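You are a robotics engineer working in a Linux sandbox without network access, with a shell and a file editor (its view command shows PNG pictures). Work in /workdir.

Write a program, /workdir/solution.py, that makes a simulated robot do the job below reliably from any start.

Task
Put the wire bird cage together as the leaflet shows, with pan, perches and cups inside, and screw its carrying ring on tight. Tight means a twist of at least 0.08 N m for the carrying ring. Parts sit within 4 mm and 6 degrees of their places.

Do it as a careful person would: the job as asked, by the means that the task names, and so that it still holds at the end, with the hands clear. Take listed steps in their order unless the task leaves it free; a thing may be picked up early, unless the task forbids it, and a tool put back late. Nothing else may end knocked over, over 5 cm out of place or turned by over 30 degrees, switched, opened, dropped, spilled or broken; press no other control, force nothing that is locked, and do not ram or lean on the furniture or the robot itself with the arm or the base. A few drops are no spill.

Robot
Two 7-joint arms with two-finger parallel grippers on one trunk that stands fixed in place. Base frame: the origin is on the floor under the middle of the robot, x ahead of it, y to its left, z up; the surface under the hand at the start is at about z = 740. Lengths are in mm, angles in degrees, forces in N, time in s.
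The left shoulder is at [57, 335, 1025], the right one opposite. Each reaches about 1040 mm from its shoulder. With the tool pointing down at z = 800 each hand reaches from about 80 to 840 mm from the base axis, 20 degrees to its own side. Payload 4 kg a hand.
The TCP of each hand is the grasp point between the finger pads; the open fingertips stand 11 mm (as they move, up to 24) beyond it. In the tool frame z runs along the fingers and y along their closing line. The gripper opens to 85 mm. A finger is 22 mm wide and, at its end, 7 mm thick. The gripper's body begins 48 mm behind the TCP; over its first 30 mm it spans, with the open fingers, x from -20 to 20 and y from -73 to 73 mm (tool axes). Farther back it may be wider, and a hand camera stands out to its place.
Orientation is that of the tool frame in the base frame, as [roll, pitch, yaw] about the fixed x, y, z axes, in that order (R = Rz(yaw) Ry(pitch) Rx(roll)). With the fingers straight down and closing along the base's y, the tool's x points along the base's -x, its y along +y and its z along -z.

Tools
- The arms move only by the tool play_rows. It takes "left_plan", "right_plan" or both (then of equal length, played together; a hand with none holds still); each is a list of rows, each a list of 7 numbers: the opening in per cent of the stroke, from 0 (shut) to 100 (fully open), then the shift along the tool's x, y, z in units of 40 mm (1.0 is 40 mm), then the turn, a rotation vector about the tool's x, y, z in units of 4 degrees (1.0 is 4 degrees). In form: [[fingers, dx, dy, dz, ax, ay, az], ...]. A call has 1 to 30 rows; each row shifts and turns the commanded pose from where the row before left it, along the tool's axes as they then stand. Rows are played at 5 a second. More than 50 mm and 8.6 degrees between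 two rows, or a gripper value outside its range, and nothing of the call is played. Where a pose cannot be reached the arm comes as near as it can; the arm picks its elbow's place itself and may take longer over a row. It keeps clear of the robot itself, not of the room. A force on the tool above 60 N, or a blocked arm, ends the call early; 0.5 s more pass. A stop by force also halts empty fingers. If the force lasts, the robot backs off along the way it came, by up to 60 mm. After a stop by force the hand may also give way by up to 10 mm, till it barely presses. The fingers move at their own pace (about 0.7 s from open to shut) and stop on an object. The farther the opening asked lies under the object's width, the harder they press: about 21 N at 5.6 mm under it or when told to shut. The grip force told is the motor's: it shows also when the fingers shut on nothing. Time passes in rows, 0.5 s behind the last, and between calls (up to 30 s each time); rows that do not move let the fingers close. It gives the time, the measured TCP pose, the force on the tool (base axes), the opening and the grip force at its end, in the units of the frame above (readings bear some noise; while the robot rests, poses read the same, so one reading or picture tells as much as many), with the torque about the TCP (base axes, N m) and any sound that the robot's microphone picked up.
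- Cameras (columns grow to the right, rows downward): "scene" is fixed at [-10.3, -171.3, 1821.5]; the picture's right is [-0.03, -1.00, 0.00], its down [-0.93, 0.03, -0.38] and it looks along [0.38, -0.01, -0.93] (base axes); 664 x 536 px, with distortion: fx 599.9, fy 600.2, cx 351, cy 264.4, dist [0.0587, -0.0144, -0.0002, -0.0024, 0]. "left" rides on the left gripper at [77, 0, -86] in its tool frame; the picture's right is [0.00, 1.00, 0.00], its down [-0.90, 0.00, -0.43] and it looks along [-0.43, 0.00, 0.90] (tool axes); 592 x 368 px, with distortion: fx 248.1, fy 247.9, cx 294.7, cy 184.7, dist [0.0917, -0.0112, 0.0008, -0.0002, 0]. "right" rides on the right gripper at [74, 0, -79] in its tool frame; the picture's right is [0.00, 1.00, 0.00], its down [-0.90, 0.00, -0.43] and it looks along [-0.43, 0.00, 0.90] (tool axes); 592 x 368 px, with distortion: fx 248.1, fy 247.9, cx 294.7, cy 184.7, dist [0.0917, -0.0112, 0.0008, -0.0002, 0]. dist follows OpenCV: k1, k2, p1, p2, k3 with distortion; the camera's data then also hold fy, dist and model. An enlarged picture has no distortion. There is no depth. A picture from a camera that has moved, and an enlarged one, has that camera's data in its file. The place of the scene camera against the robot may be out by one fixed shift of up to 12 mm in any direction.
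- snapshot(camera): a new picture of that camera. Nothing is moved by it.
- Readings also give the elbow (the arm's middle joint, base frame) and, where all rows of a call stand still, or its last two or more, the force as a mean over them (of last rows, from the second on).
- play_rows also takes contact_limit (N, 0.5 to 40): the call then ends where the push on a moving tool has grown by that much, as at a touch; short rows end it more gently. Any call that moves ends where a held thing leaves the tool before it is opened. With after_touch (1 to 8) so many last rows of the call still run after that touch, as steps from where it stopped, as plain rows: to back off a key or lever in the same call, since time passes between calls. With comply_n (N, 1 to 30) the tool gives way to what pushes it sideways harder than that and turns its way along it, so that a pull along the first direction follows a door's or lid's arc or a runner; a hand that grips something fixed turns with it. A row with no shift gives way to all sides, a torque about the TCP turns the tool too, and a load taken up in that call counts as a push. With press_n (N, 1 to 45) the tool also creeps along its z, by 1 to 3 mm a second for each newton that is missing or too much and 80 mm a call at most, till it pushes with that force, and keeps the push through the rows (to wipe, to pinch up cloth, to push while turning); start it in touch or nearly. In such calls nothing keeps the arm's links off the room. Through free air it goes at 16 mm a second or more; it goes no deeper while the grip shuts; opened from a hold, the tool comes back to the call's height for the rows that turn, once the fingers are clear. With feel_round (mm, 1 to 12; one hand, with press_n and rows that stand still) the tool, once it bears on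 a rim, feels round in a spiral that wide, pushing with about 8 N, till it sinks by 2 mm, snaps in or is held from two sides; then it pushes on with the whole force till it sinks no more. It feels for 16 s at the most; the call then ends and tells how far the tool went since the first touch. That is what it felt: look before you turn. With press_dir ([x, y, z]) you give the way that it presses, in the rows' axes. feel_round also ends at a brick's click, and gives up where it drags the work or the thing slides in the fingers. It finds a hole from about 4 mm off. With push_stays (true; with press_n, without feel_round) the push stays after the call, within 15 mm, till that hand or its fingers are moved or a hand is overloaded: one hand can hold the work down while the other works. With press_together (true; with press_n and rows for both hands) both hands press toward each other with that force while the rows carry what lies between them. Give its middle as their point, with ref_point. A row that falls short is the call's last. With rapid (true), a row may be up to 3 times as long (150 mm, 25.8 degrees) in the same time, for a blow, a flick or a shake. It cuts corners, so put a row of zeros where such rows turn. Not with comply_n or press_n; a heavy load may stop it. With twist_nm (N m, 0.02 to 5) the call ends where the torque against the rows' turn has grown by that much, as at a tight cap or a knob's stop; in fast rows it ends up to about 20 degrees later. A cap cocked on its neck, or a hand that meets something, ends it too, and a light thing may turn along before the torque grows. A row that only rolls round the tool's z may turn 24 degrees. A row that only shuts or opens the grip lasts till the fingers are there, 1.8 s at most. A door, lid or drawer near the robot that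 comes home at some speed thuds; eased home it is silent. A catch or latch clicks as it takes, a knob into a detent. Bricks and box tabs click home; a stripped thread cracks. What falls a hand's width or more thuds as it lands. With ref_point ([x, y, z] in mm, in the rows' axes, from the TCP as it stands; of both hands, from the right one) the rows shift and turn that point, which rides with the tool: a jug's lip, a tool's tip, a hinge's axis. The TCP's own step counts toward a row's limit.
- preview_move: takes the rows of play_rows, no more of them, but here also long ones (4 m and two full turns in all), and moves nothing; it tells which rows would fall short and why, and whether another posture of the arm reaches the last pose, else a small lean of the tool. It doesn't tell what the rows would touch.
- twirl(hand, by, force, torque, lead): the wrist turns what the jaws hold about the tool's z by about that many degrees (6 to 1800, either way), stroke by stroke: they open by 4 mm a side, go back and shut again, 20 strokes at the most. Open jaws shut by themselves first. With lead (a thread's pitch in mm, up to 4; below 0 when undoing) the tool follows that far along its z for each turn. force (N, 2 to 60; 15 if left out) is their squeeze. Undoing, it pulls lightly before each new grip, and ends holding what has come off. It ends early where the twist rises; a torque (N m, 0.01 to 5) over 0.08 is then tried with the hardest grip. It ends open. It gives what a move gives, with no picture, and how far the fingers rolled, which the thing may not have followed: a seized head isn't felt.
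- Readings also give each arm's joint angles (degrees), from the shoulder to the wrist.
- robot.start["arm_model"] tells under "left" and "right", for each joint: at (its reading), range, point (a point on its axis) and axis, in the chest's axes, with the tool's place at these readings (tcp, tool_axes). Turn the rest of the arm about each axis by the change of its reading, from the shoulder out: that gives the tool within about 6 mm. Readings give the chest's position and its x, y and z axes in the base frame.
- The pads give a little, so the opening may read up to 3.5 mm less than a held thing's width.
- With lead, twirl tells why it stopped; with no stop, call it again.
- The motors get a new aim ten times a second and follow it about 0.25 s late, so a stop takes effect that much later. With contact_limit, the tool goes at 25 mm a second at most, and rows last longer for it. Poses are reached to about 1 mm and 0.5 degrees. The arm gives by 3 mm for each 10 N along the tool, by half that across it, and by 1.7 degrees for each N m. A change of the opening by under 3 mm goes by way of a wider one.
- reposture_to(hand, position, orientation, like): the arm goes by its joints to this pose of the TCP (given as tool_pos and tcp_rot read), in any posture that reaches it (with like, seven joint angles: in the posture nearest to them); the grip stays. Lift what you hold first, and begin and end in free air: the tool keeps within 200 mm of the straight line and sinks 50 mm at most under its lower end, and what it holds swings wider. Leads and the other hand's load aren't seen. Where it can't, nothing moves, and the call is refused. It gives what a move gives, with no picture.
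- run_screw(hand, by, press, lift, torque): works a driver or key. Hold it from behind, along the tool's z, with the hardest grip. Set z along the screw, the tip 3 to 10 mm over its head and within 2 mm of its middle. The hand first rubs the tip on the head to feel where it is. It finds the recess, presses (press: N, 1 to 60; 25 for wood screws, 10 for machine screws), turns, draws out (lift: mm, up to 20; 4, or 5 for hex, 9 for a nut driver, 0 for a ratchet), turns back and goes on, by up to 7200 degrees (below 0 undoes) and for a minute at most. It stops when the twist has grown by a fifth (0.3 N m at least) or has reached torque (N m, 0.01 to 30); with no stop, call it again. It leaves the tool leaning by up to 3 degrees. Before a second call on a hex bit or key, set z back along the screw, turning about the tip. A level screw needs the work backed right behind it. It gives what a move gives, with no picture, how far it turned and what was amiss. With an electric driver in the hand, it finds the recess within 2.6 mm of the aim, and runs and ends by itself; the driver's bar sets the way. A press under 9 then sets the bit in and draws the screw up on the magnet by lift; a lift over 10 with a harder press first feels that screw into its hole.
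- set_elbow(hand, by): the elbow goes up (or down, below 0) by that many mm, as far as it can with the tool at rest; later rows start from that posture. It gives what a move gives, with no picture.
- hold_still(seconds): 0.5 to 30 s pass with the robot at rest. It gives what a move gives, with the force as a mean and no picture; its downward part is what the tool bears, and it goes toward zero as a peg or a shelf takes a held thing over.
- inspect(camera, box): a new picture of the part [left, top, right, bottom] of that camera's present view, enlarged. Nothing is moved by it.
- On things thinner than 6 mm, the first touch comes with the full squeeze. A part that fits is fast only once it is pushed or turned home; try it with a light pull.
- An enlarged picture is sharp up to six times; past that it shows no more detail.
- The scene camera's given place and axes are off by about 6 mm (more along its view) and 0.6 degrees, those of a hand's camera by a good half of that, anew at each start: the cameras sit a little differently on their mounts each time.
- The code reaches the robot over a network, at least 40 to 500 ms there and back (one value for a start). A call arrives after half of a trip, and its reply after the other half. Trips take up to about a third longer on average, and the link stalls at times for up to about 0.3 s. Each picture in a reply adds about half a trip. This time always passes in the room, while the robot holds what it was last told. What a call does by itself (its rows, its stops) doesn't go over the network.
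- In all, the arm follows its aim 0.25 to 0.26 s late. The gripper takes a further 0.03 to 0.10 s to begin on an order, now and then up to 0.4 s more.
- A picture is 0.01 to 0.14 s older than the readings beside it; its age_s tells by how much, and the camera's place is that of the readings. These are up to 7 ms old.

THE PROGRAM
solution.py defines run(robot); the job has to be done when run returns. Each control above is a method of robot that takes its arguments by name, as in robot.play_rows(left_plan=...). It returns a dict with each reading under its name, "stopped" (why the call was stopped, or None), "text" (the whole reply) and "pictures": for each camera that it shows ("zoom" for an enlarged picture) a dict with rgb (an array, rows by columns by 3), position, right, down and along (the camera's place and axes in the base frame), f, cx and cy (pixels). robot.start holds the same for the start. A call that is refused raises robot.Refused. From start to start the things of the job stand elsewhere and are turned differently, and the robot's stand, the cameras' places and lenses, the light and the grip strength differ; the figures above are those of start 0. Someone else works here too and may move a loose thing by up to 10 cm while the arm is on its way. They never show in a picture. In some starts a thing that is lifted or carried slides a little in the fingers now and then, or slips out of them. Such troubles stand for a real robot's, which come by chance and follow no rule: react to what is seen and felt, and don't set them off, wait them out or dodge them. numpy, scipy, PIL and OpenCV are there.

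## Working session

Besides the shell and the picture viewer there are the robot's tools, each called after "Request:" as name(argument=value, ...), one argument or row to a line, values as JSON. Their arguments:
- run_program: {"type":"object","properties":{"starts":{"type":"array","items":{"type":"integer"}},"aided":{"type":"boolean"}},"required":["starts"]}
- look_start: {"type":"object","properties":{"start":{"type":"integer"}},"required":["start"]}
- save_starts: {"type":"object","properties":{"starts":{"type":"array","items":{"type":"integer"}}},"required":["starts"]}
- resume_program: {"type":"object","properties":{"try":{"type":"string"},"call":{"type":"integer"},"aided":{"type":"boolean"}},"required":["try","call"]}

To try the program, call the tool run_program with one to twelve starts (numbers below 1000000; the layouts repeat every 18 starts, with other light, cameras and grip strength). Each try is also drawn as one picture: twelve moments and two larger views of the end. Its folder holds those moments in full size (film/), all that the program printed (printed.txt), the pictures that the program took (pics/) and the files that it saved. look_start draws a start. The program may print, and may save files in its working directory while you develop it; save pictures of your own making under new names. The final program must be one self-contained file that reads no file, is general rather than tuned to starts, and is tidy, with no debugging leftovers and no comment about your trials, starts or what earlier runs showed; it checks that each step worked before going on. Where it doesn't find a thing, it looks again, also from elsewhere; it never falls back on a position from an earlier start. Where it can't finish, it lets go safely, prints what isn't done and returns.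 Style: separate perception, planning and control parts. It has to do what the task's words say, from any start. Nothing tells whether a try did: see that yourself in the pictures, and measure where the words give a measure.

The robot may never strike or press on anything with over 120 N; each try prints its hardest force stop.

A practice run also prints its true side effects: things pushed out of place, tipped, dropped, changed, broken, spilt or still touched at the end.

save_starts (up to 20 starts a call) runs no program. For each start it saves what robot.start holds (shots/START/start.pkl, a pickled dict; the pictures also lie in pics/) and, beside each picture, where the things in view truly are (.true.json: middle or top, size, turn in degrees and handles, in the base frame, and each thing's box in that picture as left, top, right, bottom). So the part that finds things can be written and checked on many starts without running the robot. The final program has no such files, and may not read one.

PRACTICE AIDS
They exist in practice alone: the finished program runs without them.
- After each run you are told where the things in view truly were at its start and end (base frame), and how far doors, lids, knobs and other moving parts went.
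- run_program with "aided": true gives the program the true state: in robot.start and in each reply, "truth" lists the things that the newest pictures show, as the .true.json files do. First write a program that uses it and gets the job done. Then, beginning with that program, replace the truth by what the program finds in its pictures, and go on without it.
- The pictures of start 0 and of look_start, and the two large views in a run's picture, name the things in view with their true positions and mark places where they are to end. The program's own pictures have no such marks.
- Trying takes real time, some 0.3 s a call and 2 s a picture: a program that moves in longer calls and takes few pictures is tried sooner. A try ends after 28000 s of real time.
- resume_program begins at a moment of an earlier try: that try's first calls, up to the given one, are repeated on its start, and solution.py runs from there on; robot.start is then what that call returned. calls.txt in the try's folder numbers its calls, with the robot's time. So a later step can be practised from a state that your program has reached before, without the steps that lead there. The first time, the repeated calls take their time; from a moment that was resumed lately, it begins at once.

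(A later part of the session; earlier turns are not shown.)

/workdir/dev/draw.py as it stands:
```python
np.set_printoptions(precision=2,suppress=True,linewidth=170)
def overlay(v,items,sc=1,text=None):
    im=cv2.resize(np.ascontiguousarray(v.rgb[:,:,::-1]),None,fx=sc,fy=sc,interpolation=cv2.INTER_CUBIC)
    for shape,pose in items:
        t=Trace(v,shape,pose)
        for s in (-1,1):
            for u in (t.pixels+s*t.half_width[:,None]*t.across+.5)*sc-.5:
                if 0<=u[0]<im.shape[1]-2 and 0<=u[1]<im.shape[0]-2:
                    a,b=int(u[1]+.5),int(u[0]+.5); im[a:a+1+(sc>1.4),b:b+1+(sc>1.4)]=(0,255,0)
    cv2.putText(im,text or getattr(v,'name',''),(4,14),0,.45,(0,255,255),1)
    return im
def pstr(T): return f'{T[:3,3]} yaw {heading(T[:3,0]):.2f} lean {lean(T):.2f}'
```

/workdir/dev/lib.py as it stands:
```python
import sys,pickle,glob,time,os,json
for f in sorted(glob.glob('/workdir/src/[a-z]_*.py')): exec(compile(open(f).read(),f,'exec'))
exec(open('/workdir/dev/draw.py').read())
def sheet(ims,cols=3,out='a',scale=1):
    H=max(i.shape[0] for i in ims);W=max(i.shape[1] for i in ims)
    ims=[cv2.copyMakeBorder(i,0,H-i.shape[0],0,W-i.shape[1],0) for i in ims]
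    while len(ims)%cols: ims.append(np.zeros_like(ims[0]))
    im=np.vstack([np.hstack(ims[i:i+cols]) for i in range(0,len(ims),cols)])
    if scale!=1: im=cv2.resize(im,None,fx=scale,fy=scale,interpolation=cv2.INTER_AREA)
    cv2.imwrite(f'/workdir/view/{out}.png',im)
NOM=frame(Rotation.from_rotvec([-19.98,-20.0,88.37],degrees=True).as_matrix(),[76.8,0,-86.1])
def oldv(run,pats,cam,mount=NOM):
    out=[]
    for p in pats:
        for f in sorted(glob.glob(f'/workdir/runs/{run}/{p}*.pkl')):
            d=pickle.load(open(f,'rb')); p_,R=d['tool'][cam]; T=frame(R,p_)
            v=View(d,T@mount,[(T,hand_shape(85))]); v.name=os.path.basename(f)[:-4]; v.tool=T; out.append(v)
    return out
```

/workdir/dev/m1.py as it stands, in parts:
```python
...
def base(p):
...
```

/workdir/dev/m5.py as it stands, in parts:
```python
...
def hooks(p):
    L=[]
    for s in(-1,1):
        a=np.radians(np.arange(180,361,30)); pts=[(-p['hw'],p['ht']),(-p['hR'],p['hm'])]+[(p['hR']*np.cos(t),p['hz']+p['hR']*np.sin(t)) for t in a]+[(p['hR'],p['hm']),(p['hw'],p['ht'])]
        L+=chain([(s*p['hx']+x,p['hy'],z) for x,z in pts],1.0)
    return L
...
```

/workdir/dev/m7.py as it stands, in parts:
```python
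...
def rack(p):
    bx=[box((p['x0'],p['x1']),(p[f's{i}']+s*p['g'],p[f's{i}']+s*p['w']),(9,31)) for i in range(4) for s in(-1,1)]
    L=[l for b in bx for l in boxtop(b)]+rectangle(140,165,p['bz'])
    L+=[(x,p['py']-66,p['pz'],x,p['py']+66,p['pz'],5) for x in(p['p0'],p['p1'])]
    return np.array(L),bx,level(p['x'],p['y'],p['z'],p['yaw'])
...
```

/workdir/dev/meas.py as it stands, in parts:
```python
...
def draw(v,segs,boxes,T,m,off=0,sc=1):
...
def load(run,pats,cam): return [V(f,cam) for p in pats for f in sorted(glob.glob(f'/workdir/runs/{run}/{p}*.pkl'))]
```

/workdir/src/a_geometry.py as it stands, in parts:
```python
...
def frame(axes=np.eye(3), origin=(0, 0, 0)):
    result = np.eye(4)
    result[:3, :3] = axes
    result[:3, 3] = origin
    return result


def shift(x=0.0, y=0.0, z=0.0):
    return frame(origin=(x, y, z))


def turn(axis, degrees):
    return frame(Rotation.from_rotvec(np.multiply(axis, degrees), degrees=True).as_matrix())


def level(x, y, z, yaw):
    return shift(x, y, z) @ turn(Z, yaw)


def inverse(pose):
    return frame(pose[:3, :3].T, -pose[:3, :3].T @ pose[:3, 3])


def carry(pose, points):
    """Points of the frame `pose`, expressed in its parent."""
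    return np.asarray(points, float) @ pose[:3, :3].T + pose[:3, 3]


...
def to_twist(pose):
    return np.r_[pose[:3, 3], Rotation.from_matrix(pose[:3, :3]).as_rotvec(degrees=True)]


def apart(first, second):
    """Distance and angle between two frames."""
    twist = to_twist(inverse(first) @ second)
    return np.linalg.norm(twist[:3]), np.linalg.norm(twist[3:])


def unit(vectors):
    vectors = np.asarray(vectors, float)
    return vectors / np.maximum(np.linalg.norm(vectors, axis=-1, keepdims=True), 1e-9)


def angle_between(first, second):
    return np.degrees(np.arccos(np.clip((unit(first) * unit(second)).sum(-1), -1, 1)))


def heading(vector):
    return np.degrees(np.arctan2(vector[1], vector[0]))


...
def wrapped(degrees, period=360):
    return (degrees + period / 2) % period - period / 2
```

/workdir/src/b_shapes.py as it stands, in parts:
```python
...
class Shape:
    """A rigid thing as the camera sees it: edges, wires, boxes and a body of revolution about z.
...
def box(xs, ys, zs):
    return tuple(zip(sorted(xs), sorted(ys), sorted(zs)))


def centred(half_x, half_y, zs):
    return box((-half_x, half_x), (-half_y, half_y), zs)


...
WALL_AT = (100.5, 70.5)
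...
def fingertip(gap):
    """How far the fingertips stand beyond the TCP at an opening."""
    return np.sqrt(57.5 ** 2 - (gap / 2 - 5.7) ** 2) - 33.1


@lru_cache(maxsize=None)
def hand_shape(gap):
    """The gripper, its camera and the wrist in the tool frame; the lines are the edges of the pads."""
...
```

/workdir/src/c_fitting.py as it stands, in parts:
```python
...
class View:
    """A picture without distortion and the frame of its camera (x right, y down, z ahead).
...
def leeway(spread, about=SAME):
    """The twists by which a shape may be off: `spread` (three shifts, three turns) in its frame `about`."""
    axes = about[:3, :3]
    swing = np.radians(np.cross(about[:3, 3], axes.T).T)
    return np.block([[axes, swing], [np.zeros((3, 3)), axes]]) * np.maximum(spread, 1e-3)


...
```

```bash
cd /workdir && df -h . | tail -1 && head -20 runs/007_start16/calls.txt | cut -c1-200 && ls runs/007_start16/pics | head -5 && python3 - <<'E'
import re
s=open('src/b_shapes.py').read()
old=s[s.index('@lru_cache(maxsize=None)\ndef hand_shape'):]
new='''def pads_shape():
    """The edges of the open finger pads that the hand's own camera sees, in the tool frame."""
    tip, root, lines = 8.7, -28.7, []
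    for side in (-1, 1):
        face, seam, back = side * 42.55, side * 44.03, side * 49.07
        lines += [(8, face, tip, -8, face, tip, 0), (-10.92, face, tip - 3, -10.92, face, root + 4, 0)]
        lines += [(10.92, y, tip - 5, 10.92, y, root + 2, 0) for y in (seam, back)]
        lines += [(10.92, seam, z, 10.92, back, z, 0) for z in (tip - 3.43, root)]
    return Shape(lines)


PADS = pads_shape()


@lru_cache(maxsize=None)
def hand_shape(gap):
    """The gripper, its camera and the wrist, in the tool frame."""
    half, tip = gap / 2, fingertip(gap)
    solids = [centred(40, 44, (-135, -80)), box((-58, -30), (-16, 16), (-135, -74)), centred(48, 48, (-355, -125))]
    for side in (-1, 1):
        solids += [box((-11, 11), (side * half, side * (half + 7)), (tip - 40, tip)),
                   box((-7, 7), (side * (half + 7), side * (half + 13)), (tip - 42, tip - 9)),
                   box((-19, 19), (side * half, side * (half + 31)), (tip - 58, tip - 40)),
                   box((-19, 19), (side * max(half - 22, 0), side * max(half + 31, 64)), (-98, tip - 56))]
    camera = [box((60, 102), (-15, 15), (-112, -72)), box((30, 92), (-47, 47), (-175, -108))]
    return Shape(boxes=solids, bulk=solids + camera)


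'''
open('src/b_shapes.py','w').write(s.replace(old,new))
E
cat > src/e_planning.py <<'E'
# ----------------------------------------------------------------------------
# Planning: what an arm reaches, and free ways for a hand
# ----------------------------------------------------------------------------

DOWN = frame(np.diag([-1.0, 1.0, -1.0]))
LINK_RADIUS = 50.0


class Reach:
    """An arm seen as shoulder, elbow and wrist."""

    def __init__(self, model, chest):
        points = carry(chest, model["point"])
        self.shoulder = points[1]
        self.upper, self.fore = np.linalg.norm(points[3] - points[1]), np.linalg.norm(points[5] - points[3])
        self.hand = np.linalg.norm(carry(chest, model["tcp"]) - points[5])
        tool = chest[:3, :3] @ np.array(model["tool_axes"]).T
        self.roll_sign = np.sign(tool[:, 2] @ chest[:3, :3] @ model["axis"][6])
        self.roll_zero = model["at"][6] + self.roll_sign * heading((points[5] - points[3]) @ tool)
        self.most_bend, self.most_roll = model["range"][5][1], model["range"][6][1]

    def joints(self, pose, raised=Z):
        """The elbow and the wrist, with the elbow swung toward `raised`."""
        wrist = carry(pose, [0, 0, -self.hand])
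        span = np.linalg.norm(wrist - self.shoulder)
        line = (wrist - self.shoulder) / span
        along = min((self.upper ** 2 - self.fore ** 2 + span ** 2) / (2 * span), self.upper)
        aside = unit(raised - line * (raised @ line)) * np.sqrt(self.upper ** 2 - along ** 2)
        return self.shoulder + along * line + aside, wrist

    def roll(self, pose, raised=Z):
        """The angle of the last joint."""
        elbow, wrist = self.joints(pose, raised)
        return wrapped(self.roll_zero - self.roll_sign * heading((wrist - elbow) @ pose[:3, :3]))

    def strain(self, pose):
        """0 for an easy pose, about 1 near a joint's limit and infinite beyond."""
        elbow, wrist = self.joints(pose)
        span, full = np.linalg.norm(wrist - self.shoulder), self.upper + self.fore
        bend = angle_between(wrist - elbow, pose[:3, 2])
        excess = np.array([(span - 0.85 * full) / (0.125 * full), (0.5 * full - span) / (0.12 * full),
                           (bend - self.most_bend + 22) / 18, (35 - bend) / 23, (230 - wrist[0]) / 150])
        return np.inf if excess.max() > 1 else (np.maximum(excess, 0) ** 2).sum()


def between(start, end, shares, whole_turns=0):
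    """Poses on the way: the tool's axis swings straight over while the tool rolls about it."""
    swing = unit(np.cross(start[:3, 2], end[:3, 2])) * angle_between(start[:3, 2], end[:3, 2])
    roll = heading(end[:3, 0] @ (turn(swing, 1) @ start)[:3, :3]) + 360 * whole_turns
    return [frame((turn(swing, share) @ start @ turn(Z, roll * share))[:3, :3],
                  start[:3, 3] + share * (end[:3, 3] - start[:3, 3])) for share in shares]


def stride(start, end, whole_turns=0, step=45.0, angle=8.0):
    """Poses a row apart from `start` to `end`, setting off and arriving gently."""
    distance, turned = apart(start, between(start, end, [0.05], whole_turns)[0])
    rows = 20 * max(distance / step, turned / angle)
    for count in itertools.count(1):
        ramp = np.arange(1.0, count + 1)
        lengths = np.minimum(np.minimum(ramp, ramp[::-1]) ** 1.5 / 5, 1)
        if lengths.sum() >= rows:
            return between(start, end, np.cumsum(lengths) / lengths.sum(), whole_turns)


def limb(start, end):
    """An arm's link as an obstacle."""
    along = unit(end - start)
    across = unit(np.cross(along, Z + 0.01 * Y))
    return (frame(np.c_[across, np.cross(along, across), along], start),
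            Shape(boxes=[centred(LINK_RADIUS, LINK_RADIUS, (0, np.linalg.norm(end - start)))]))


def clearance(points, obstacles, table, enough=60.0):
    """The least distance, up to `enough`, from points to the table and to (pose, shape) obstacles."""
    least = min(points[:, 2].min() - table, enough)
    for pose, shape in obstacles:
        local = carry(inverse(pose), points)
        near = np.all((local > shape.low - enough) & (local < shape.high + enough), axis=1)
        if near.any():
            least = min(least, shape.distance(local[near]))
    return least


class Mover:
    """A hand with its load among obstacles. `skin` holds their outer points in the tool frame."""

    def __init__(self, reach, skin, obstacles, table):
        self.reach, self.skin, self.obstacles, self.table = reach, skin, obstacles, table

    def room(self, pose):
        forearm = np.linspace(*self.reach.joints(pose), 8)
        return min(clearance(carry(pose, self.skin), self.obstacles, self.table),
                   clearance(forearm, self.obstacles, self.table, 60 + LINK_RADIUS) - LINK_RADIUS)

    def way(self, start, goal, roll_now):
        """Legs (end pose, whole turns) of a free way from `start` to `goal`, or None."""
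        turns = self.turns(start, goal, roll_now)
        margin = min(25, self.room(start) - 1, self.room(goal) - 1)
        if margin > 8 and self.passes(start, goal, turns, margin):
            return [(goal, turns)]
        top = max(start[2, 3], goal[2, 3])
        for wanted, height in itertools.product((25, 10), top + np.arange(0, 300, 25)):
            first, last = (shift(z=height - pose[2, 3]) @ pose for pose in (start, goal))
            if (self.passes(first, last, turns, wanted) and self.passes(start, first, 0, min(margin, 5) - 2)
                    and self.passes(last, goal, 0, min(margin, 5) - 2)):
                return [(first, 0), (last, turns), (goal, 0)]
        return None

    def turns(self, start, goal, roll_now):
        """The whole turns to add so that the last joint stays within its range."""
        def worst(turns):
            rolls = [self.reach.roll(pose) for pose in between(start, goal, np.linspace(0, 1, 13), turns)]
            rolls = np.unwrap([roll_now] + rolls, period=360)
            return abs(rolls[-1]) + 0.1 * abs(rolls[-1] - roll_now)
        return min((0, -1, 1), key=worst)

    def passes(self, start, end, turns, margin):
        poses = stride(start, end, turns, 35, 12)
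        return (all(np.isfinite(self.reach.strain(pose)) for pose in poses)
                and all(self.room(pose) >= margin for pose in poses[::-1]))


E
cat > dev/t2.py <<'E'
from lib import *
def truth(s):
    seen={}
    for c in ['scene','right','left']:
        for t in json.load(open(f'../shots/{s}/pics/000_{c}.true.json'))['things']: seen[(t['name'],tuple(t['centre']))]=t
    return list(seen.values())
if __name__=='__main__':
  for s in range(18):
    d=pickle.load(open(f'../shots/{s}/start.pkl','rb')); chest=frame(np.array(d['chest axes']).T,d['chest position'])
    R={h:Reach(d['arm_model'][h],chest) for h in('left','right')}
    if s<2:
        for h in R:
            T=frame(Rotation.from_euler('xyz',d[h+'_tcp_rot'],degrees=True).as_matrix(),d[h+'_tool_pos']); r=R[h]
            print(h,r.upper,r.fore,r.hand,r.roll_sign,r.roll_zero,r.roll(T),r.roll(T,np.array(d[h+'_elbow'])-r.shoulder),d[h+'_joint angles'],r.joints(T)[0],r.strain(T))
    th=truth(s); b=[t for t in th if t['name']=='cage base'][0]; B=level(*b['centre'][:2],740,b['yaw'])
    far=max((t for t in th if t['name']=='long cage wall'),key=lambda t:t['centre'][0]); W=level(*far['centre'][:2],749,far['yaw'])
    out=[]
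    for k in range(4):
        seat=B@turn(Z,90*k)@shift(0,-WALL_AT[1-k%2],14)
        res=[]
        for h in R:
            best=(np.inf,)
            for tilt in (0,15,30,45,55):
                for flip in(0,180):
                    g=shift(z=135)@turn(Z,flip)@turn(Y,tilt)@DOWN
                    c=max(R[h].strain(shift(z=165)@seat@g),R[h].strain(shift(z=165)@W@g) if k%2==0 else 0)+tilt/100
                    if c<best[0]: best=(round(c,2),tilt)
            res.append(best)
        out.append(' '.join(f'{h[0]}{b[0]:.2f}/{b[1] if len(b)>1 else "-"}' for h,b in zip(R,res)).ljust(20))
    print(s,'| '.join(out))
  g=turn(Y,30)@DOWN; print('camera',carry(g,[77,0,-86]))
E
cd dev && python3 t2.py
```

```text
/dev/vda        252G  1.7G   80G   2% /
1 0.8 s play_rows
2 2.1 s reposture_to
3 2.9 s play_rows
4 4.0 s hold_still
5 4.0 s snapshot
6 4.3 s inspect
7 4.6 s inspect
8 4.9 s inspect
9 9.5 s reposture_to
10 10.3 s play_rows
11 11.4 s hold_still
12 11.4 s snapshot
13 11.7 s inspect
14 12.0 s inspect
15 12.3 s inspect
16 17.3 s reposture_to
17 18.1 s play_rows
18 19.2 s hold_still
19 19.2 s snapshot
20 19.5 s inspect
000_left.json
000_left.png
000_right.json
000_right.png
000_scene.json
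left 420.89682821328086 314.5298713953891 309.5003231016084 1.0 1.0651336561674896 160.19543948233854 130.00664776238688 [-32.7, 28.1, -81.9, 89.3, 27.8, 86.9, 130.1] [ 124.39  309.   1439.4 ] 0.0
right 420.79319148484325 314.47526134817025 309.50003231017604 -1.0 1.1349382571788738 164.46752828365788 143.4872694933959 [-14.4, 31.0, -49.5, 84.1, 23.8, 75.9, 143.1] [ 218.14 -287.46 1411.18] 0.0
0 l0.19/15 r0.41/30   | l0.65/55 r0.00/0    | l0.68/30 r0.51/30   | l0.15/15 r0.00/0    
left 420.78318645116997 314.4013040685423 309.50006462034867 1.0 1.057372075902606 178.89344677081533 153.67942426333798 [-34.3, 31.8, -60.9, 80.9, 27.6, 83.3, 154.0] [ 205.21  328.7  1418.58] 0.0
right 420.7500326797373 314.4033396769188 309.50008077543373 -1.0 1.1554672096383456 156.4562622556599 144.40767381084083 [7.7, 32.3, -29.5, 70.2, 15.5, 81.2, 144.3] [ 248.67 -248.94 1391.16] 0.0
1 l0.32/15 r0.56/55   | l0.20/15 r0.00/0    | l0.70/55 rinf/-     | l0.55/55 r0.44/30   
2 l0.00/0 r0.85/55    | l0.32/30 r0.00/0    | l0.26/15 rinf/-     | l0.00/0 r0.00/0     
3 l0.01/0 r0.73/30    | l0.15/15 r0.00/0    | l1.04/45 r0.85/30   | l0.29/15 r0.00/0    
4 l0.80/15 r0.57/45   | l0.30/30 r0.00/0    | l1.16/55 rinf/-     | l0.66/55 r0.53/15   
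5 l0.43/0 rinf/-      | l0.06/0 r0.00/0     | l0.44/30 rinf/-     | l0.74/55 r0.63/55   
6 l0.01/0 r0.47/30    | l0.51/30 r0.00/0    | l0.41/15 r0.47/30   | l0.00/0 r0.00/0     
7 l0.04/0 r0.55/30    | l0.15/15 r0.00/0    | l1.10/45 r0.75/30   | l0.22/15 r0.00/0    
8 l0.19/15 r0.51/45   | l0.15/15 r0.00/0    | l0.45/30 r0.92/30   | l0.61/55 r0.00/0    
9 linf/- r2.11/30     | l0.30/30 r0.08/0    | l0.36/30 r0.54/45   | l0.70/55 r0.00/0    
10 l0.22/15 r0.51/45   | l0.00/0 r0.00/0     | l0.15/15 r0.51/45   | l1.29/45 r0.00/0    
11 linf/- rinf/-       | l0.30/30 r0.07/0    | l0.63/15 r1.56/45   | l0.26/15 r0.00/0    
12 l0.08/0 r0.67/45    | l0.00/0 r0.00/0     | l0.34/30 rinf/-     | l0.17/15 r0.00/0    
13 l0.06/0 r0.63/30    | l0.15/15 r0.00/0    | l0.76/30 r0.63/30   | l0.30/30 r0.00/0    
14 l0.29/15 r0.58/30   | l0.49/45 r0.00/0    | l0.05/0 r0.50/45    | l0.00/0 r0.00/0     
15 l0.00/0 r0.57/55    | l0.34/30 r0.00/0    | l0.16/15 rinf/-     | l0.00/0 r0.00/0     
16 l0.15/15 r0.45/45   | l0.69/55 r0.00/0    | l0.55/30 r0.48/30   | l0.15/15 r0.00/0    
17 l0.41/30 r0.90/55   | l1.11/55 r0.00/0    | linf/- rinf/-       | l0.30/30 r0.15/15   
camera [-23.68   0.   112.98]
```

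```bash
cd /workdir && python3 - <<'E'
s=open('src/e_planning.py').read()
old=s[s.index('    def way(self, start, goal, roll_now):'):]
new='''    def way(self, start, goal, raised):
        """Legs (end pose, whole turns) of a free way from `start` to `goal`, or None."""
        turns = self.turns(start, goal, raised)
        margin = min(25, self.room(start) - 1, self.room(goal) - 1)
        if margin > 8 and self.passes(start, goal, turns, margin):
            return [(goal, turns)]
        heights = max(start[2, 3], goal[2, 3]) + np.arange(0, 300, 25)
        for wanted in (22, 10):
            for height in heights:
                first, last = (self.over(pose, height, min(margin, 5) - 2) for pose in (start, goal))
                if first is None or last is None:
                    break
                if self.passes(first, last, turns, wanted):
                    return [(first, 0), (last, turns), (goal, 0)]
        return None

    def over(self, pose, height, margin):
        """A pose at that height that is reached freely from `pose`: straight above it or nearer the shoulder."""
        home = heading(self.reach.shoulder - pose[:3, 3])
        for aside, bearing in [(0, 0), *itertools.product((50, 100, 160), (0, 25, -25, 50, -50))]:
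            high = shift(*carry(turn(Z, home + bearing), [aside, 0, height - pose[2, 3]])) @ pose
            if self.passes(pose, high, 0, margin):
                return high
        return None

    def turns(self, start, goal, raised):
        """The whole turns to add so that the last joint stays within its range."""
        def badness(turns):
            poses = between(start, goal, np.linspace(0, 1, 13), turns)
            rolls = np.unwrap([self.reach.roll(pose, raised) for pose in poses], period=360)
            return abs(rolls[-1]) + 0.1 * abs(rolls[-1] - rolls[0])
        return min((0, -1, 1), key=badness)

    def passes(self, start, end, turns, margin):
        poses = stride(start, end, turns, 35, 12)
        return (all(np.isfinite(self.reach.strain(pose)) for pose in poses[::-1])
                and all(self.room(pose) >= margin for pose in poses[::-1]))


def gaze(mount, target, bearing, elevation, distance):
    """The tool pose whose camera looks at `target` from that bearing, elevation and distance."""
    camera = shift(*target) @ turn(Z, bearing) @ turn(Y, -elevation) @ shift(distance) @ frame(np.c_[-Y, Z, -X])
    return camera @ inverse(mount)


E
s=s.replace(old,new)
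open('src/e_planning.py','w').write(s)
E
cat > src/f_control.py <<'E'
# ----------------------------------------------------------------------------
# Control: one arm with its gripper and camera
# ----------------------------------------------------------------------------

class Trouble(Exception):
    """A step did not go as planned."""


class Arm:
    """Plays poses as rows and keeps the readings. `grip` is the pose of the `load` in the tool frame."""

    def __init__(self, robot, side):
        self.robot, self.side, self.other = robot, side, None
        start = robot.start
        self.reach = Reach(start["arm_model"][side], frame(np.array(start["chest axes"]).T, start["chest position"]))
        self.read(start)
        self.lens = picture = start["pictures"][side]
        u, _, vt = np.linalg.svd(np.array([picture["right"], picture["down"], picture["along"]]).T)
        self.mount = inverse(self.pose) @ frame(u @ vt, picture["position"])
        self.opening, self.load, self.grip = FULL_GAP, None, None

    def read(self, reply):
        def reading(name):
            return np.array(reply[f"{self.side}_{name}"], float)

        self.pose = frame(Rotation.from_euler("xyz", reading("tcp_rot"), degrees=True).as_matrix(), reading("tool_pos"))
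        self.gap, self.force, self.elbow = float(reading("finger_gap")), reading("wrist_force"), reading("elbow")
        self.moment, self.roll = reading("moment"), reading("joint angles")[6]

    def call(self, control, **arguments):
        """Runs one of the robot's controls and tells why it was stopped, if it was."""
        try:
            reply = getattr(self.robot, control)(**arguments)
        except self.robot.Refused as refusal:
            raise Trouble(f"{control} was refused: {refusal}") from refusal
        self.read(reply)
        self.other.read(reply)
        return reply["stopped"]

    def play(self, poses, openings=None, **options):
        """Moves through poses, one row each."""
        openings = np.broadcast_to(self.opening if openings is None else openings, len(poses))
        rows = [[100 * opening / FULL_GAP, *to_twist(inverse(before) @ after) / [40, 40, 40, 4, 4, 4]]
                for opening, before, after in zip(openings, [self.pose, *poses], poses)]
        self.opening = openings[-1]
        for chunk in np.array_split(rows, -(-len(rows) // 30)):
            stopped = self.call("play_rows", **{f"{self.side}_plan": chunk.tolist()}, **options)
            if stopped:
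                return stopped
        return None

    def follow(self, legs, opening=None):
        """Moves along legs (end pose, whole turns) through free air."""
        poses = [self.pose]
        for end, turns in legs:
            if max(apart(poses[-1], end)) > 0.5 or turns:
                poses += stride(poses[-1], end, turns)
        stopped = self.play(poses[1:] + poses[-1:], opening)
        distance, angle = apart(self.pose, poses[-1])
        if stopped or distance > 12 or angle > 4:
            raise Trouble(f"the {self.side} arm did not get there ({stopped or 'out of reach'})")

    def nudge(self, goal, points, tolerance, tries=4):
        """Small moves until `points` of the tool frame lie where they would at `goal`."""
        for _ in range(tries):
            miss = carry(goal, points) - carry(self.pose, points)
            if np.all(abs(miss) * [1, 1, 0.5] < tolerance):
                return
            self.play(stride(self.pose, goal, step=15, angle=4))

    def feel(self, goal, force, step=5.0):
        """Moves straight to `goal` unless it meets something; tells whether it did."""
        count = int(max(np.divide(apart(self.pose, goal), (step, 2)))) + 1
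        stopped = self.play(between(self.pose, goal, np.arange(1, count + 1) / count), contact_limit=force)
        return stopped is not None

    def fingers(self, opening):
        self.play([self.pose], opening)

    def look(self, points=None, margin=12):
        """A picture enlarged so that it just holds the points; without points, the whole view."""
        size = np.array(self.lens["rgb"].shape[1::-1])
        middle, zoom = size / 2, 1.0
        camera = self.pose @ self.mount
        if points is not None:
            local = carry(inverse(camera), points)
            depth = np.maximum(local[:, 2:], 40)
            pixels = local[:, :2] / depth * self.lens["f"] + [self.lens["cx"], self.lens["cy"]]
            border = margin * self.lens["f"] / depth
            low, high = np.clip((pixels - border).min(0), 0, size), np.clip((pixels + border).max(0), 0, size)
            zoom = np.clip((size / np.maximum(high - low, 1)).min(), 1, 6)
            middle = np.clip((low + high) / 2, size / zoom / 2, size - size / zoom / 2)
        corners = np.r_[middle - size / zoom / 2, middle + size / zoom / 2]
        picture = self.robot.inspect(camera=self.side, box=np.rint(corners).astype(int).tolist())["pictures"]["zoom"]
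        return View(picture, camera, [(arm.pose, hand_shape(round(arm.gap))) for arm in (self, self.other)])

    def calibrate(self):
        """Corrects the camera's mount by where its picture shows the open fingers."""
        view = self.look(carry(self.pose, PADS.corners), 5)
        view.screens = []
        fit = locate([view], PADS, self.pose, leeway((3, 3, 3, 0.35, 0.35, 0.35), self.mount))
        if fit.quality > 0.75:
            self.mount = inverse(fit.pose) @ view.pose
        return fit.quality > 0.75

    def skin(self):
        """Points all over the hand and its load, in the tool frame."""
        points = hand_shape(round(self.gap)).skin
        return points if self.load is None else np.vstack([points, carry(self.grip, self.load.shape.skin)])

    def obstacles(self, pose=None):
        """What the other hand has to avoid of this arm, as it stands or at `pose`."""
        elbow, wrist = self.reach.joints(self.pose if pose is None else pose, self.elbow - self.reach.shoulder)
        pose = self.pose if pose is None else pose
        solids = [(pose, hand_shape(round(self.gap))), limb(elbow, wrist), limb(self.reach.shoulder, elbow)]
        return solids if self.load is None else solids + [(pose @ self.grip, self.load.shape)]


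E
cat > dev/hooks.py <<'E'

# ======================= DEV HOOKS =======================
import time,pickle,os
exec(open('/workdir/dev/draw.py').read()) if False else None
DEV={'calls':0,'n':0,'t':0,'truth':{}, 't0':time.time()}
_log=open('log.txt','w')
def log(*a):
    _log.write(f"[{DEV['calls']:3d} {DEV['t']:6.1f}] "+' '.join(map(str,a))+'\n'); _log.flush()
class Spy:
    def __init__(s,robot):
        s._r=robot; s.start=robot.start; s.Refused=robot.Refused; s.note(robot.start)
    def note(s,r):
        DEV['t']=r.get('time_s',DEV['t']); DEV['last']=r if 'time_s' in r else DEV.get('last')
        if r.get('truth') is not None: DEV['truth']=r['truth']
    def __getattr__(s,name):
        f=getattr(s._r,name)
        def g(**k):
            r=f(**k); DEV['calls']+=1; s.note(r)
            if name not in('inspect','snapshot'):
                h=k.get('hand') or('left' if 'left_plan' in k else 'right')
                opts={a:b for a,b in k.items() if not a.endswith('_plan') and a!='hand'}
                if h+'_tool_pos' in r:
                    extra=[l for l in r['text'].split('\n') if not any(l.startswith(p) for p in('time_s','left_','right_','chest','left joints','right joints'))]
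                    log('  ',name,h,len(k.get(h+'_plan',[])),opts or '',r[h+'_tool_pos'],r[h+'_tcp_rot'],'F',r[h+'_wrist_force'],'M',r[h+'_moment'],'gap',r[h+'_finger_gap'],r[h+'_grasp_force'],'q',[round(x) for x in r[h+'_joint angles']],'STOP '+str(r['stopped']) if r['stopped'] else '',extra or '')
                else: log('  ',name,r['text'])
            return r
        return g
def shape_name(shape):
    return next((k for k,v in globals().items() if v is shape and k.isupper()),'shape')
_locate=locate
def locate(views,shape,guess,play,others=()):
    t=time.time(); f=_locate(views,shape,guess,play,others); n=DEV['n']; DEV['n']+=1; name=shape_name(shape)
    log(f'fit{n:03d}',name,pstr(f.pose),'q',round(f.quality,2),'moved',to_twist(inverse(guess)@f.pose),'pts',[len(t) for t in f.traces],f'{time.time()-t:.1f}s')
    os.makedirs('fits',exist_ok=True)
    cv2.imwrite(f'fits/{n:03d}_{name}.jpg',np.hstack([overlay(v,[(shape,f.pose)],text=f'{n} {name} q{f.quality:.2f}') for v in views]),[1,88])
    pickle.dump(dict(views=[getattr(v,'file',None) for v in views],shape=name,guess=guess,play=play,pose=f.pose,quality=f.quality,others=[(p,shape_name(s)) for p,s in others]),open(f'fits/{n:03d}_{name}.pkl','wb'))
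    return f
_look=Arm.look
def _spy_look(self,*a,**k):
    v=_look(self,*a,**k); os.makedirs('views',exist_ok=True); v.file=f"views/{DEV['calls']:04d}_{self.side}"
    cv2.imwrite(v.file+'.png',v.rgb[:,:,::-1])
    pickle.dump(dict(f=v.focal,cx=v.centre[0]+.5,cy=v.centre[1]+.5,pose=v.pose,hands=[(x.pose,round(x.gap)) for x in(self,self.other)],truth=DEV['truth']),open(v.file+'.pkl','wb'))
    return v
Arm.look=_spy_look
def true_things(name): return [t for t in DEV['truth'] if t['name']==name]
E
sed -i '/^exec(open/d' dev/hooks.py
cat > dev/x1.py <<'E'

class P:
    def __init__(s,name,shape,pose): s.name,s.shape,s.pose=name,shape,pose
def run(robot):
    robot=Spy(robot)
    L,R=Arm(robot,'left'),Arm(robot,'right'); L.other,R.other=R,L
    log(L.calibrate(),R.calibrate(),to_twist(L.mount),to_twist(R.mount))
    T={}
    for t in robot.start['truth']: T.setdefault(t['name'],[]).append(t)
    b=T['cage base'][0]; base=P('base',BASE,level(*b['centre'][:2],740,b['yaw']))
    r=[t for t in T['parts board'] if t['size'][2]>20][0]; rack=P('rack',RACK,level(*r['centre'][:2],740,r['yaw']))
    t=T['tin pan'][0]; pan=P('pan',PAN,level(*t['centre'][:2],749,t['yaw']))
    t=T['cage roof'][0]; roof=P('roof',ROOF,level(*t['centre'][:2],749,t['yaw']))
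    walls=[P(n,s,rack.pose@shift(-35,y-1.15,9)@turn(X,-a)) for n,s,y,a in zip(('door','ringed','long1','long2'),(DOOR_WALL,RINGED_WALL,LONG_WALL,LONG_WALL),RACK_SLOTS,(4,5.9,4.3,4.3))]
    things=[base,rack,pan,roof]+walls
    def mover(a): return Mover(a.reach,a.skin(),[(p.pose,p.shape) for p in things if p is not a.load and p is not a.other.load]+a.other.obstacles(),740)
    def travel(a,goal,opening=None):
        t=time.time(); legs=mover(a).way(a.pose,goal,a.elbow-a.reach.shoulder); log('way',a.side,None if legs is None else [(p[:3,3],k) for p,k in legs],f'{time.time()-t:.1f}s'); a.follow(legs,opening)
    def see(a,p,spread,others=()):
        f=locate([a.look(carry(p.pose,p.shape.corners))],p.shape,p.pose,leeway(spread),others); p.pose=f.pose; return f
    travel(L,level(380,330,1060,0)@DOWN)
    # ---- pan
    travel(R,gaze(R.mount,base.pose[:3,3]+[0,0,80],180,70,330)); see(R,base,(3,3,2,.3,.3,1))
    opts=[]
    for side,cam,k in itertools.product((-1,1),(0,180),(0,180)):
        g=shift(0,side*60,4+24.3)@turn(Z,cam)@DOWN@shift(-20)
        seat=base.pose@level(0,0,FLOOR_Z,k)
        opts.append((abs(R.reach.roll(pan.pose@g)-R.reach.roll(seat@g))/300+sum(R.reach.strain(x@g)+(abs(R.reach.roll(x@g))>150)+carry(x@g,[100,0,0])[0]/1000 for x in(pan.pose,seat)),g,k))
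    _,g,k=min(opts,key=lambda o:o[0]); seat=level(0,0,FLOOR_Z,k)
    travel(R,shift(z=110)@pan.pose@g); see(R,pan,(3,3,3,1,1,1.5))
    R.follow([(shift(z=25)@pan.pose@g,0)],18); R.nudge(shift(z=25)@pan.pose@g,[[0,0,20]],1)
    log('met',R.feel(pan.pose@g,6)); R.fingers(0); R.load,R.grip=pan,inverse(R.pose)@pan.pose
    R.follow([(shift(z=30)@R.pose,0)])
    travel(R,base.pose@shift(z=165)@seat@inverse(R.grip))
    v=R.look(); f=locate([v],PAN,R.pose@R.grip,leeway((2,.5,2,3,3,1),inverse(R.grip))); log('grip change',to_twist(inverse(R.grip)@inverse(R.pose)@f.pose)); R.grip=inverse(R.pose)@f.pose
    locate([v],BASE,base.pose,leeway((2,2,1,.2,.2,.5)),[(f.pose,PAN)])
    goal=base.pose@seat@inverse(R.grip)
    R.nudge(shift(z=150)@goal,carry(R.grip,PAN.corners),1)
    log('met',R.feel(shift(z=120)@goal,4)); R.follow([(shift(z=10)@goal,0)]); log('met',R.feel(shift(z=-2)@goal,4))
    R.fingers(14); R.load=None; pan.pose=base.pose@seat
    R.follow([(shift(z=40)@R.pose,0)]); R.follow([(shift(z=170)@R.pose,0)],85)
    v=R.look(); f=locate([v],PAN,pan.pose,leeway((2,2,1,1,1,1))); fb=locate([v],BASE,base.pose,leeway((2,2,1,.2,.2,.5)),[(f.pose,PAN)]); log('PAN in base',pstr(inverse(fb.pose)@f.pose))
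    # ---- walls
    ks=sorted((0,2),key=lambda k:-np.linalg.norm((base.pose@turn(Z,90*k)@shift(0,-70))[:2,3]-L.reach.shoulder[:2]))
    for w,k in((walls[2],ks[0]),(walls[3],ks[1]),(walls[0],1),(walls[1],3)):
        seat=turn(Z,90*k)@shift(0,-WALL_AT[1-k%2],FLOOR_Z); log('=====',w.name,k)
        opts=[]
        for tilt,flip in itertools.product((0,15,30,45),(0,180)):
            g=shift(z=140-20+11*np.sin(np.radians(tilt)))@turn(Z,flip)@turn(Y,tilt)@DOWN@shift(z=-24.2)
            opts.append((L.reach.strain(shift(z=165)@base.pose@seat@g)+L.reach.strain(shift(z=40)@w.pose@g)+tilt/100+.2*(abs(L.reach.roll(base.pose@seat@g))>150),tilt,g))
        c,tilt,g=min(opts,key=lambda o:o[0]); log('tilt',tilt,c)
        hover=shift(z=165)@base.pose@seat@g; target=carry(base.pose@seat,[0,0,150]); opts=[]
        L.load,L.grip=w,inverse(g); obs=L.obstacles(hover)+L.obstacles(base.pose@seat@g); L.load=None
        m=Mover(R.reach,R.skin(),[(p.pose,p.shape) for p in things]+obs,740)
        for az,el in itertools.product(range(-180,-60,10),(30,40)):
            p=gaze(R.mount,target,az,el,320); off=abs(wrapped(az-heading((base.pose@seat)[:3,0]),180))
            opts.append((R.reach.strain(p)+abs(off-40)/40+max(0,55-m.room(p))/10+abs(az+100)/200,az,el,p))
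        c,az,el,p=min(opts,key=lambda o:o[0]); log('watch',c,az,el)
        travel(R,p)
        travel(L,gaze(L.mount,carry(w.pose,[0,0,100]),heading(w.pose[:3,1])+180-55*np.sign((w.pose@g)[1,0]),62,230),85)
        see(L,w,(2.5,1,1,1.5,.3,.7),[(rack.pose,RACK)])
        pre=w.pose@g@shift(z=-35); travel(L,pre,22); L.nudge(pre,[[0,0,20]],1)
        log('met',L.feel(w.pose@g,6)); L.fingers(0); L.load,L.grip=w,inverse(L.pose)@w.pose
        log('met',L.feel(w.pose@shift(z=32)@inverse(L.grip),8))
        travel(L,shift(z=165)@base.pose@seat@inverse(L.grip))
        hw=w.shape.high[0]; ends=[[-hw,0,0],[hw,0,0]]
        def measure():
            wp=L.pose@L.grip
            vs=[R.look(np.vstack([carry(wp,w.shape.corners),carry(base.pose,BASE.corners)]),5)]+[R.look([carry(wp,e),carry(base.pose@seat@shift(z=140),e)],22) for e in ends]
            fb=locate(vs,BASE,base.pose,leeway((1.5,1.5,1,.15,.15,.5)),[(pan.pose,PAN)]); base.pose=fb.pose
            f=locate(vs,w.shape,wp,leeway((2.5,1.5,2.5,1.2,1.5,.6),inverse(L.grip)),[(base.pose,BASE)])
            log('grip change',to_twist(inverse(wp)@f.pose)); L.grip=inverse(L.pose)@f.pose
            log('ends',carry(inverse(base.pose@seat)@f.pose,ends).ravel())
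        measure()
        goal=lambda z:base.pose@seat@shift(z=z)@inverse(L.grip)
        err=lambda:carry(inverse(base.pose@seat)@L.pose@L.grip,ends).ravel()
        for z in(152,148,146):
            L.play(stride(L.pose,goal(z),step=10,angle=3)); log('err',err())
        measure()
        for i in range(3):
            if abs(err()[[0,1,3,4]]).max()<.6: break
            L.play([goal(145)]); log('err',err())
        met=L.feel(shift(z=-15)@L.pose,4,2.5); log('met',met,'err',err())
        if met:
            measure(); print(w.name,'stuck'); return
        met=L.feel(shift(z=-err()[2]-1)@L.pose,6); log('met',met,'err',err())
        L.fingers(16); L.load=None; w.pose=base.pose@seat
        L.follow([(L.pose@shift(z=-45),0)])
        v=R.look(carry(base.pose,BASE.corners)); fb=locate([v],BASE,base.pose,leeway((1.5,1.5,1,.15,.15,.5))); f=locate([v],w.shape,w.pose,leeway((1,1,2,.3,.5,.3)),[(fb.pose,BASE)]); log('WALL in seat',to_twist(inverse(fb.pose@seat)@f.pose))
    print('done',DEV['t'],time.time()-DEV['t0'])
E
cat > dev/build.sh <<'E'
#!/bin/bash
# usage: build.sh [extra files]; final build without arguments
cd /workdir
if [ $# -eq 0 ]; then cat src/[a-z]_*.py > solution.py; else cat src/[a-z]_*.py dev/draw.py dev/hooks.py "$@" > solution.py; fi
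python3 -m py_compile solution.py && wc -l solution.py
E
chmod +x dev/build.sh; dev/build.sh dev/x1.py
```

```text
  File "<stdin>", line 3
    new='''    def way(self, start, goal, raised):
        ^
SyntaxError: unterminated triple-quoted string literal (detected at line 47)
bash: syntax error near unexpected token `('
bash: `s=s.replace(old,new)'
```

Request:
run_program(
  starts=[16],
  aided=true,
)

```text
start 16: the program ran to its end; ended at 172 s after 117 calls; force stops 0; side effects: none; picture: runs/008_start16/film.png
truly, at the start (base frame, mm): cage base middle [461.0, -170.0, 818.0], turned -90.0 degrees; tin pan middle [328.0, -378.0, 758.0], turned -177.0 degrees; cage roof middle [519.0, -426.0, 791.0], turned -89.0 degrees; long cage wall middle [565.0, 156.0, 819.0], turned -95.0 degrees; long cage wall middle [495.0, 162.0, 819.0], turned -95.0 degrees; ringed cage wall middle [418.0, 169.0, 817.0], turned -95.0 degrees; cage door wall middle [322.0, 177.0, 819.0], turned -95.0 degrees; wooden perch middle [343.0, 68.0, 764.0], turned -95.0 degrees; blue feed cup middle [264.0, -584.0, 757.0], turned -107.0 degrees; wooden perch middle [340.0, 25.0, 764.0], turned -95.0 degrees; blue feed cup middle [316.0, -656.0, 756.0], turned 84.0 degrees; carrying ring middle [494.0, -698.0, 765.0], turned -4.0 degrees; leaflet middle [745.0, -138.0, 873.0], turned -88.0 degrees; parts board middle [429.0, 133.0, 755.0], turned -95.0 degrees; parts board middle [445.0, -453.0, 744.0], turned -89.0 degrees
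truly, at the end (base frame, mm): cage base middle [461.0, -170.0, 818.0], turned -90.0 degrees; tin pan middle [328.0, -378.0, 758.0], turned -177.0 degrees; cage roof middle [519.0, -426.0, 791.0], turned -89.0 degrees; long cage wall middle [565.0, 156.0, 819.0], turned -95.0 degrees; long cage wall middle [495.0, 162.0, 819.0], turned -95.0 degrees; ringed cage wall middle [418.0, 169.0, 817.0], turned -95.0 degrees; cage door wall middle [322.0, 177.0, 819.0], turned -95.0 degrees; wooden perch middle [343.0, 68.0, 764.0], turned -95.0 degrees; blue feed cup middle [264.0, -584.0, 757.0], turned -107.0 degrees; wooden perch middle [340.0, 25.0, 764.0], turned -95.0 degrees; blue feed cup middle [316.0, -656.0, 756.0], turned 84.0 degrees; carrying ring middle [494.0, -698.0, 765.0], turned -4.0 degrees; parts board middle [429.0, 133.0, 755.0], turned -95.0 degrees; parts board middle [445.0, -453.0, 744.0], turned -89.0 degrees; leaflet middle [745.0, -138.0, 873.0], turned -88.0 degrees
0.1  -0.    0.09] F [0.5, 0.5, -0.1] M [-0.01, 0.01, 0.01] gap 85.0 J [51.7, 57.7, 15.4, 10.4, -9.8, 108.4, -47.3] t 67.0
left repost [ 461.   -210.87 1060.  ] err [0.1  0.17 0.3 ] J [53.6, 60.2, 47.3, 4.0, -49.3, 112.8, 38.0] None 75.2
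left go [ 461.   -210.87 1057.83] err [-0.7  -0.33 -0.83] [-0.3   0.3  -0.33] F [-0.5, 0.9, -0.8] M [-0.02, 0.04, 0.0] gap 85.0 J [55.8, 58.8, 51.0, 10.0, -51.4, 110.5, 41.4] t 76.1
left repost [ 461.    -45.13 1060.  ] err [-0.4  -0.07  0.1 ] J [53.7, 26.2, 32.0, 76.4, -32.4, 74.6, -108.3] None 87.4
left go [ 461.    -45.13 1021.09] err [ 3.4  -0.47  2.01] [-0.    0.09  0.17] F [-0.9, -0.1, -0.5] M [-0.04, 0.05, -0.02] gap 85.0 J [53.2, 27.8, 31.1, 80.8, -33.8, 69.2, -105.6] t 88.1
left repost [ 228.99  185.14 1060.  ] err [ 0.11 -0.14  0.6 ] J [96.2, -25.0, 12.9, 126.4, 30.5, 75.0, 93.4] None 102.0
left go [228.99 185.14 939.95] err [ 1.31 -1.14 -1.05] [ 0.25 -0.22  0.02] F [1.5, -0.5, 1.2] M [-0.01, 0.02, 0.01] gap 85.0 J [66.0, -11.6, -5.3, 145.1, 33.7, 41.4, 89.0] t 104.9
left repost [ 376.47  172.63 1060.  ] err [ 0.43  0.37 -0.5 ] J [33.5, 0.3, 3.8, 104.6, 4.4, 66.5, 153.7] None 110.8
left go [376.47 172.63 956.41] err [-2.47  0.57  0.19] [ 0.08 -0.21 -0.28] F [0.2, 0.1, 0.9] M [-0.02, -0.02, 0.01] gap 85.0 J [32.6, 6.2, 3.0, 119.0, 5.2, 46.1, 152.3] t 112.0
left repost [ 397.16  205.1  1060.  ] err [-0.06  0.3  -0.3 ] J [23.5, 2.1, 9.8, 102.7, -7.8, 68.7, -131.4] None 130.2
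left go [397.16 205.1  956.41] err [-2.46 -3.   -0.01] [-0.14  0.04 -0.02] F [0.3, 0.6, 0.7] M [0.01, -0.01, 0.0] gap 85.0 J [22.8, 8.3, 9.0, 116.6, -10.9, 49.1, -127.2] t 131.3
left repost [ 436.35  167.13 1060.  ] err [-0.35 -0.03 -0.2 ] J [-28.2, 22.0, -74.8, 94.6, 28.4, 73.6, 133.9] None 148.4
left go [436.35 167.13 981.  ] err [-0.95 -0.63 -2.2 ] [-0.12 -0.19 -0.22] F [-0.1, -0.1, -0.4] M [-0.03, 0.02, 0.03] gap 85.0 J [-23.8, 26.0, -69.2, 105.8, 34.8, 60.6, 127.1] t 149.4
left repost [ 602.85  201.1  1060.  ] err [-0.15 -0.    0.  ] J [8.3, 39.6, -0.6, 47.6, -8.0, 97.7, -59.5] None 162.8
left go [602.85 201.1  981.  ] err [-0.35  0.9   1.  ] [ 0.36 -0.04 -0.13] F [0.6, -0.2, 0.9] M [-0.03, -0.01, 0.0] gap 85.0 J [8.6, 40.5, -0.4, 59.9, -7.5, 84.6, -57.8] t 163.8
left repost [ 598.5  156.  1060. ] err [-0.  -0.7  0.4] J [7.7, 38.3, -24.1, 52.0, 15.0, 91.7, -26.4] None 169.1
left go [598.5  156.   989.08] err [0.6  1.8  0.12] [0.1 0.  0.1] F [0.1, 0.2, 0.7] M [0.03, -0.02, -0.03] gap 85.0 J [6.5, 39.5, -23.4, 63.1, 15.2, 79.8, -27.7] t 170.1
```

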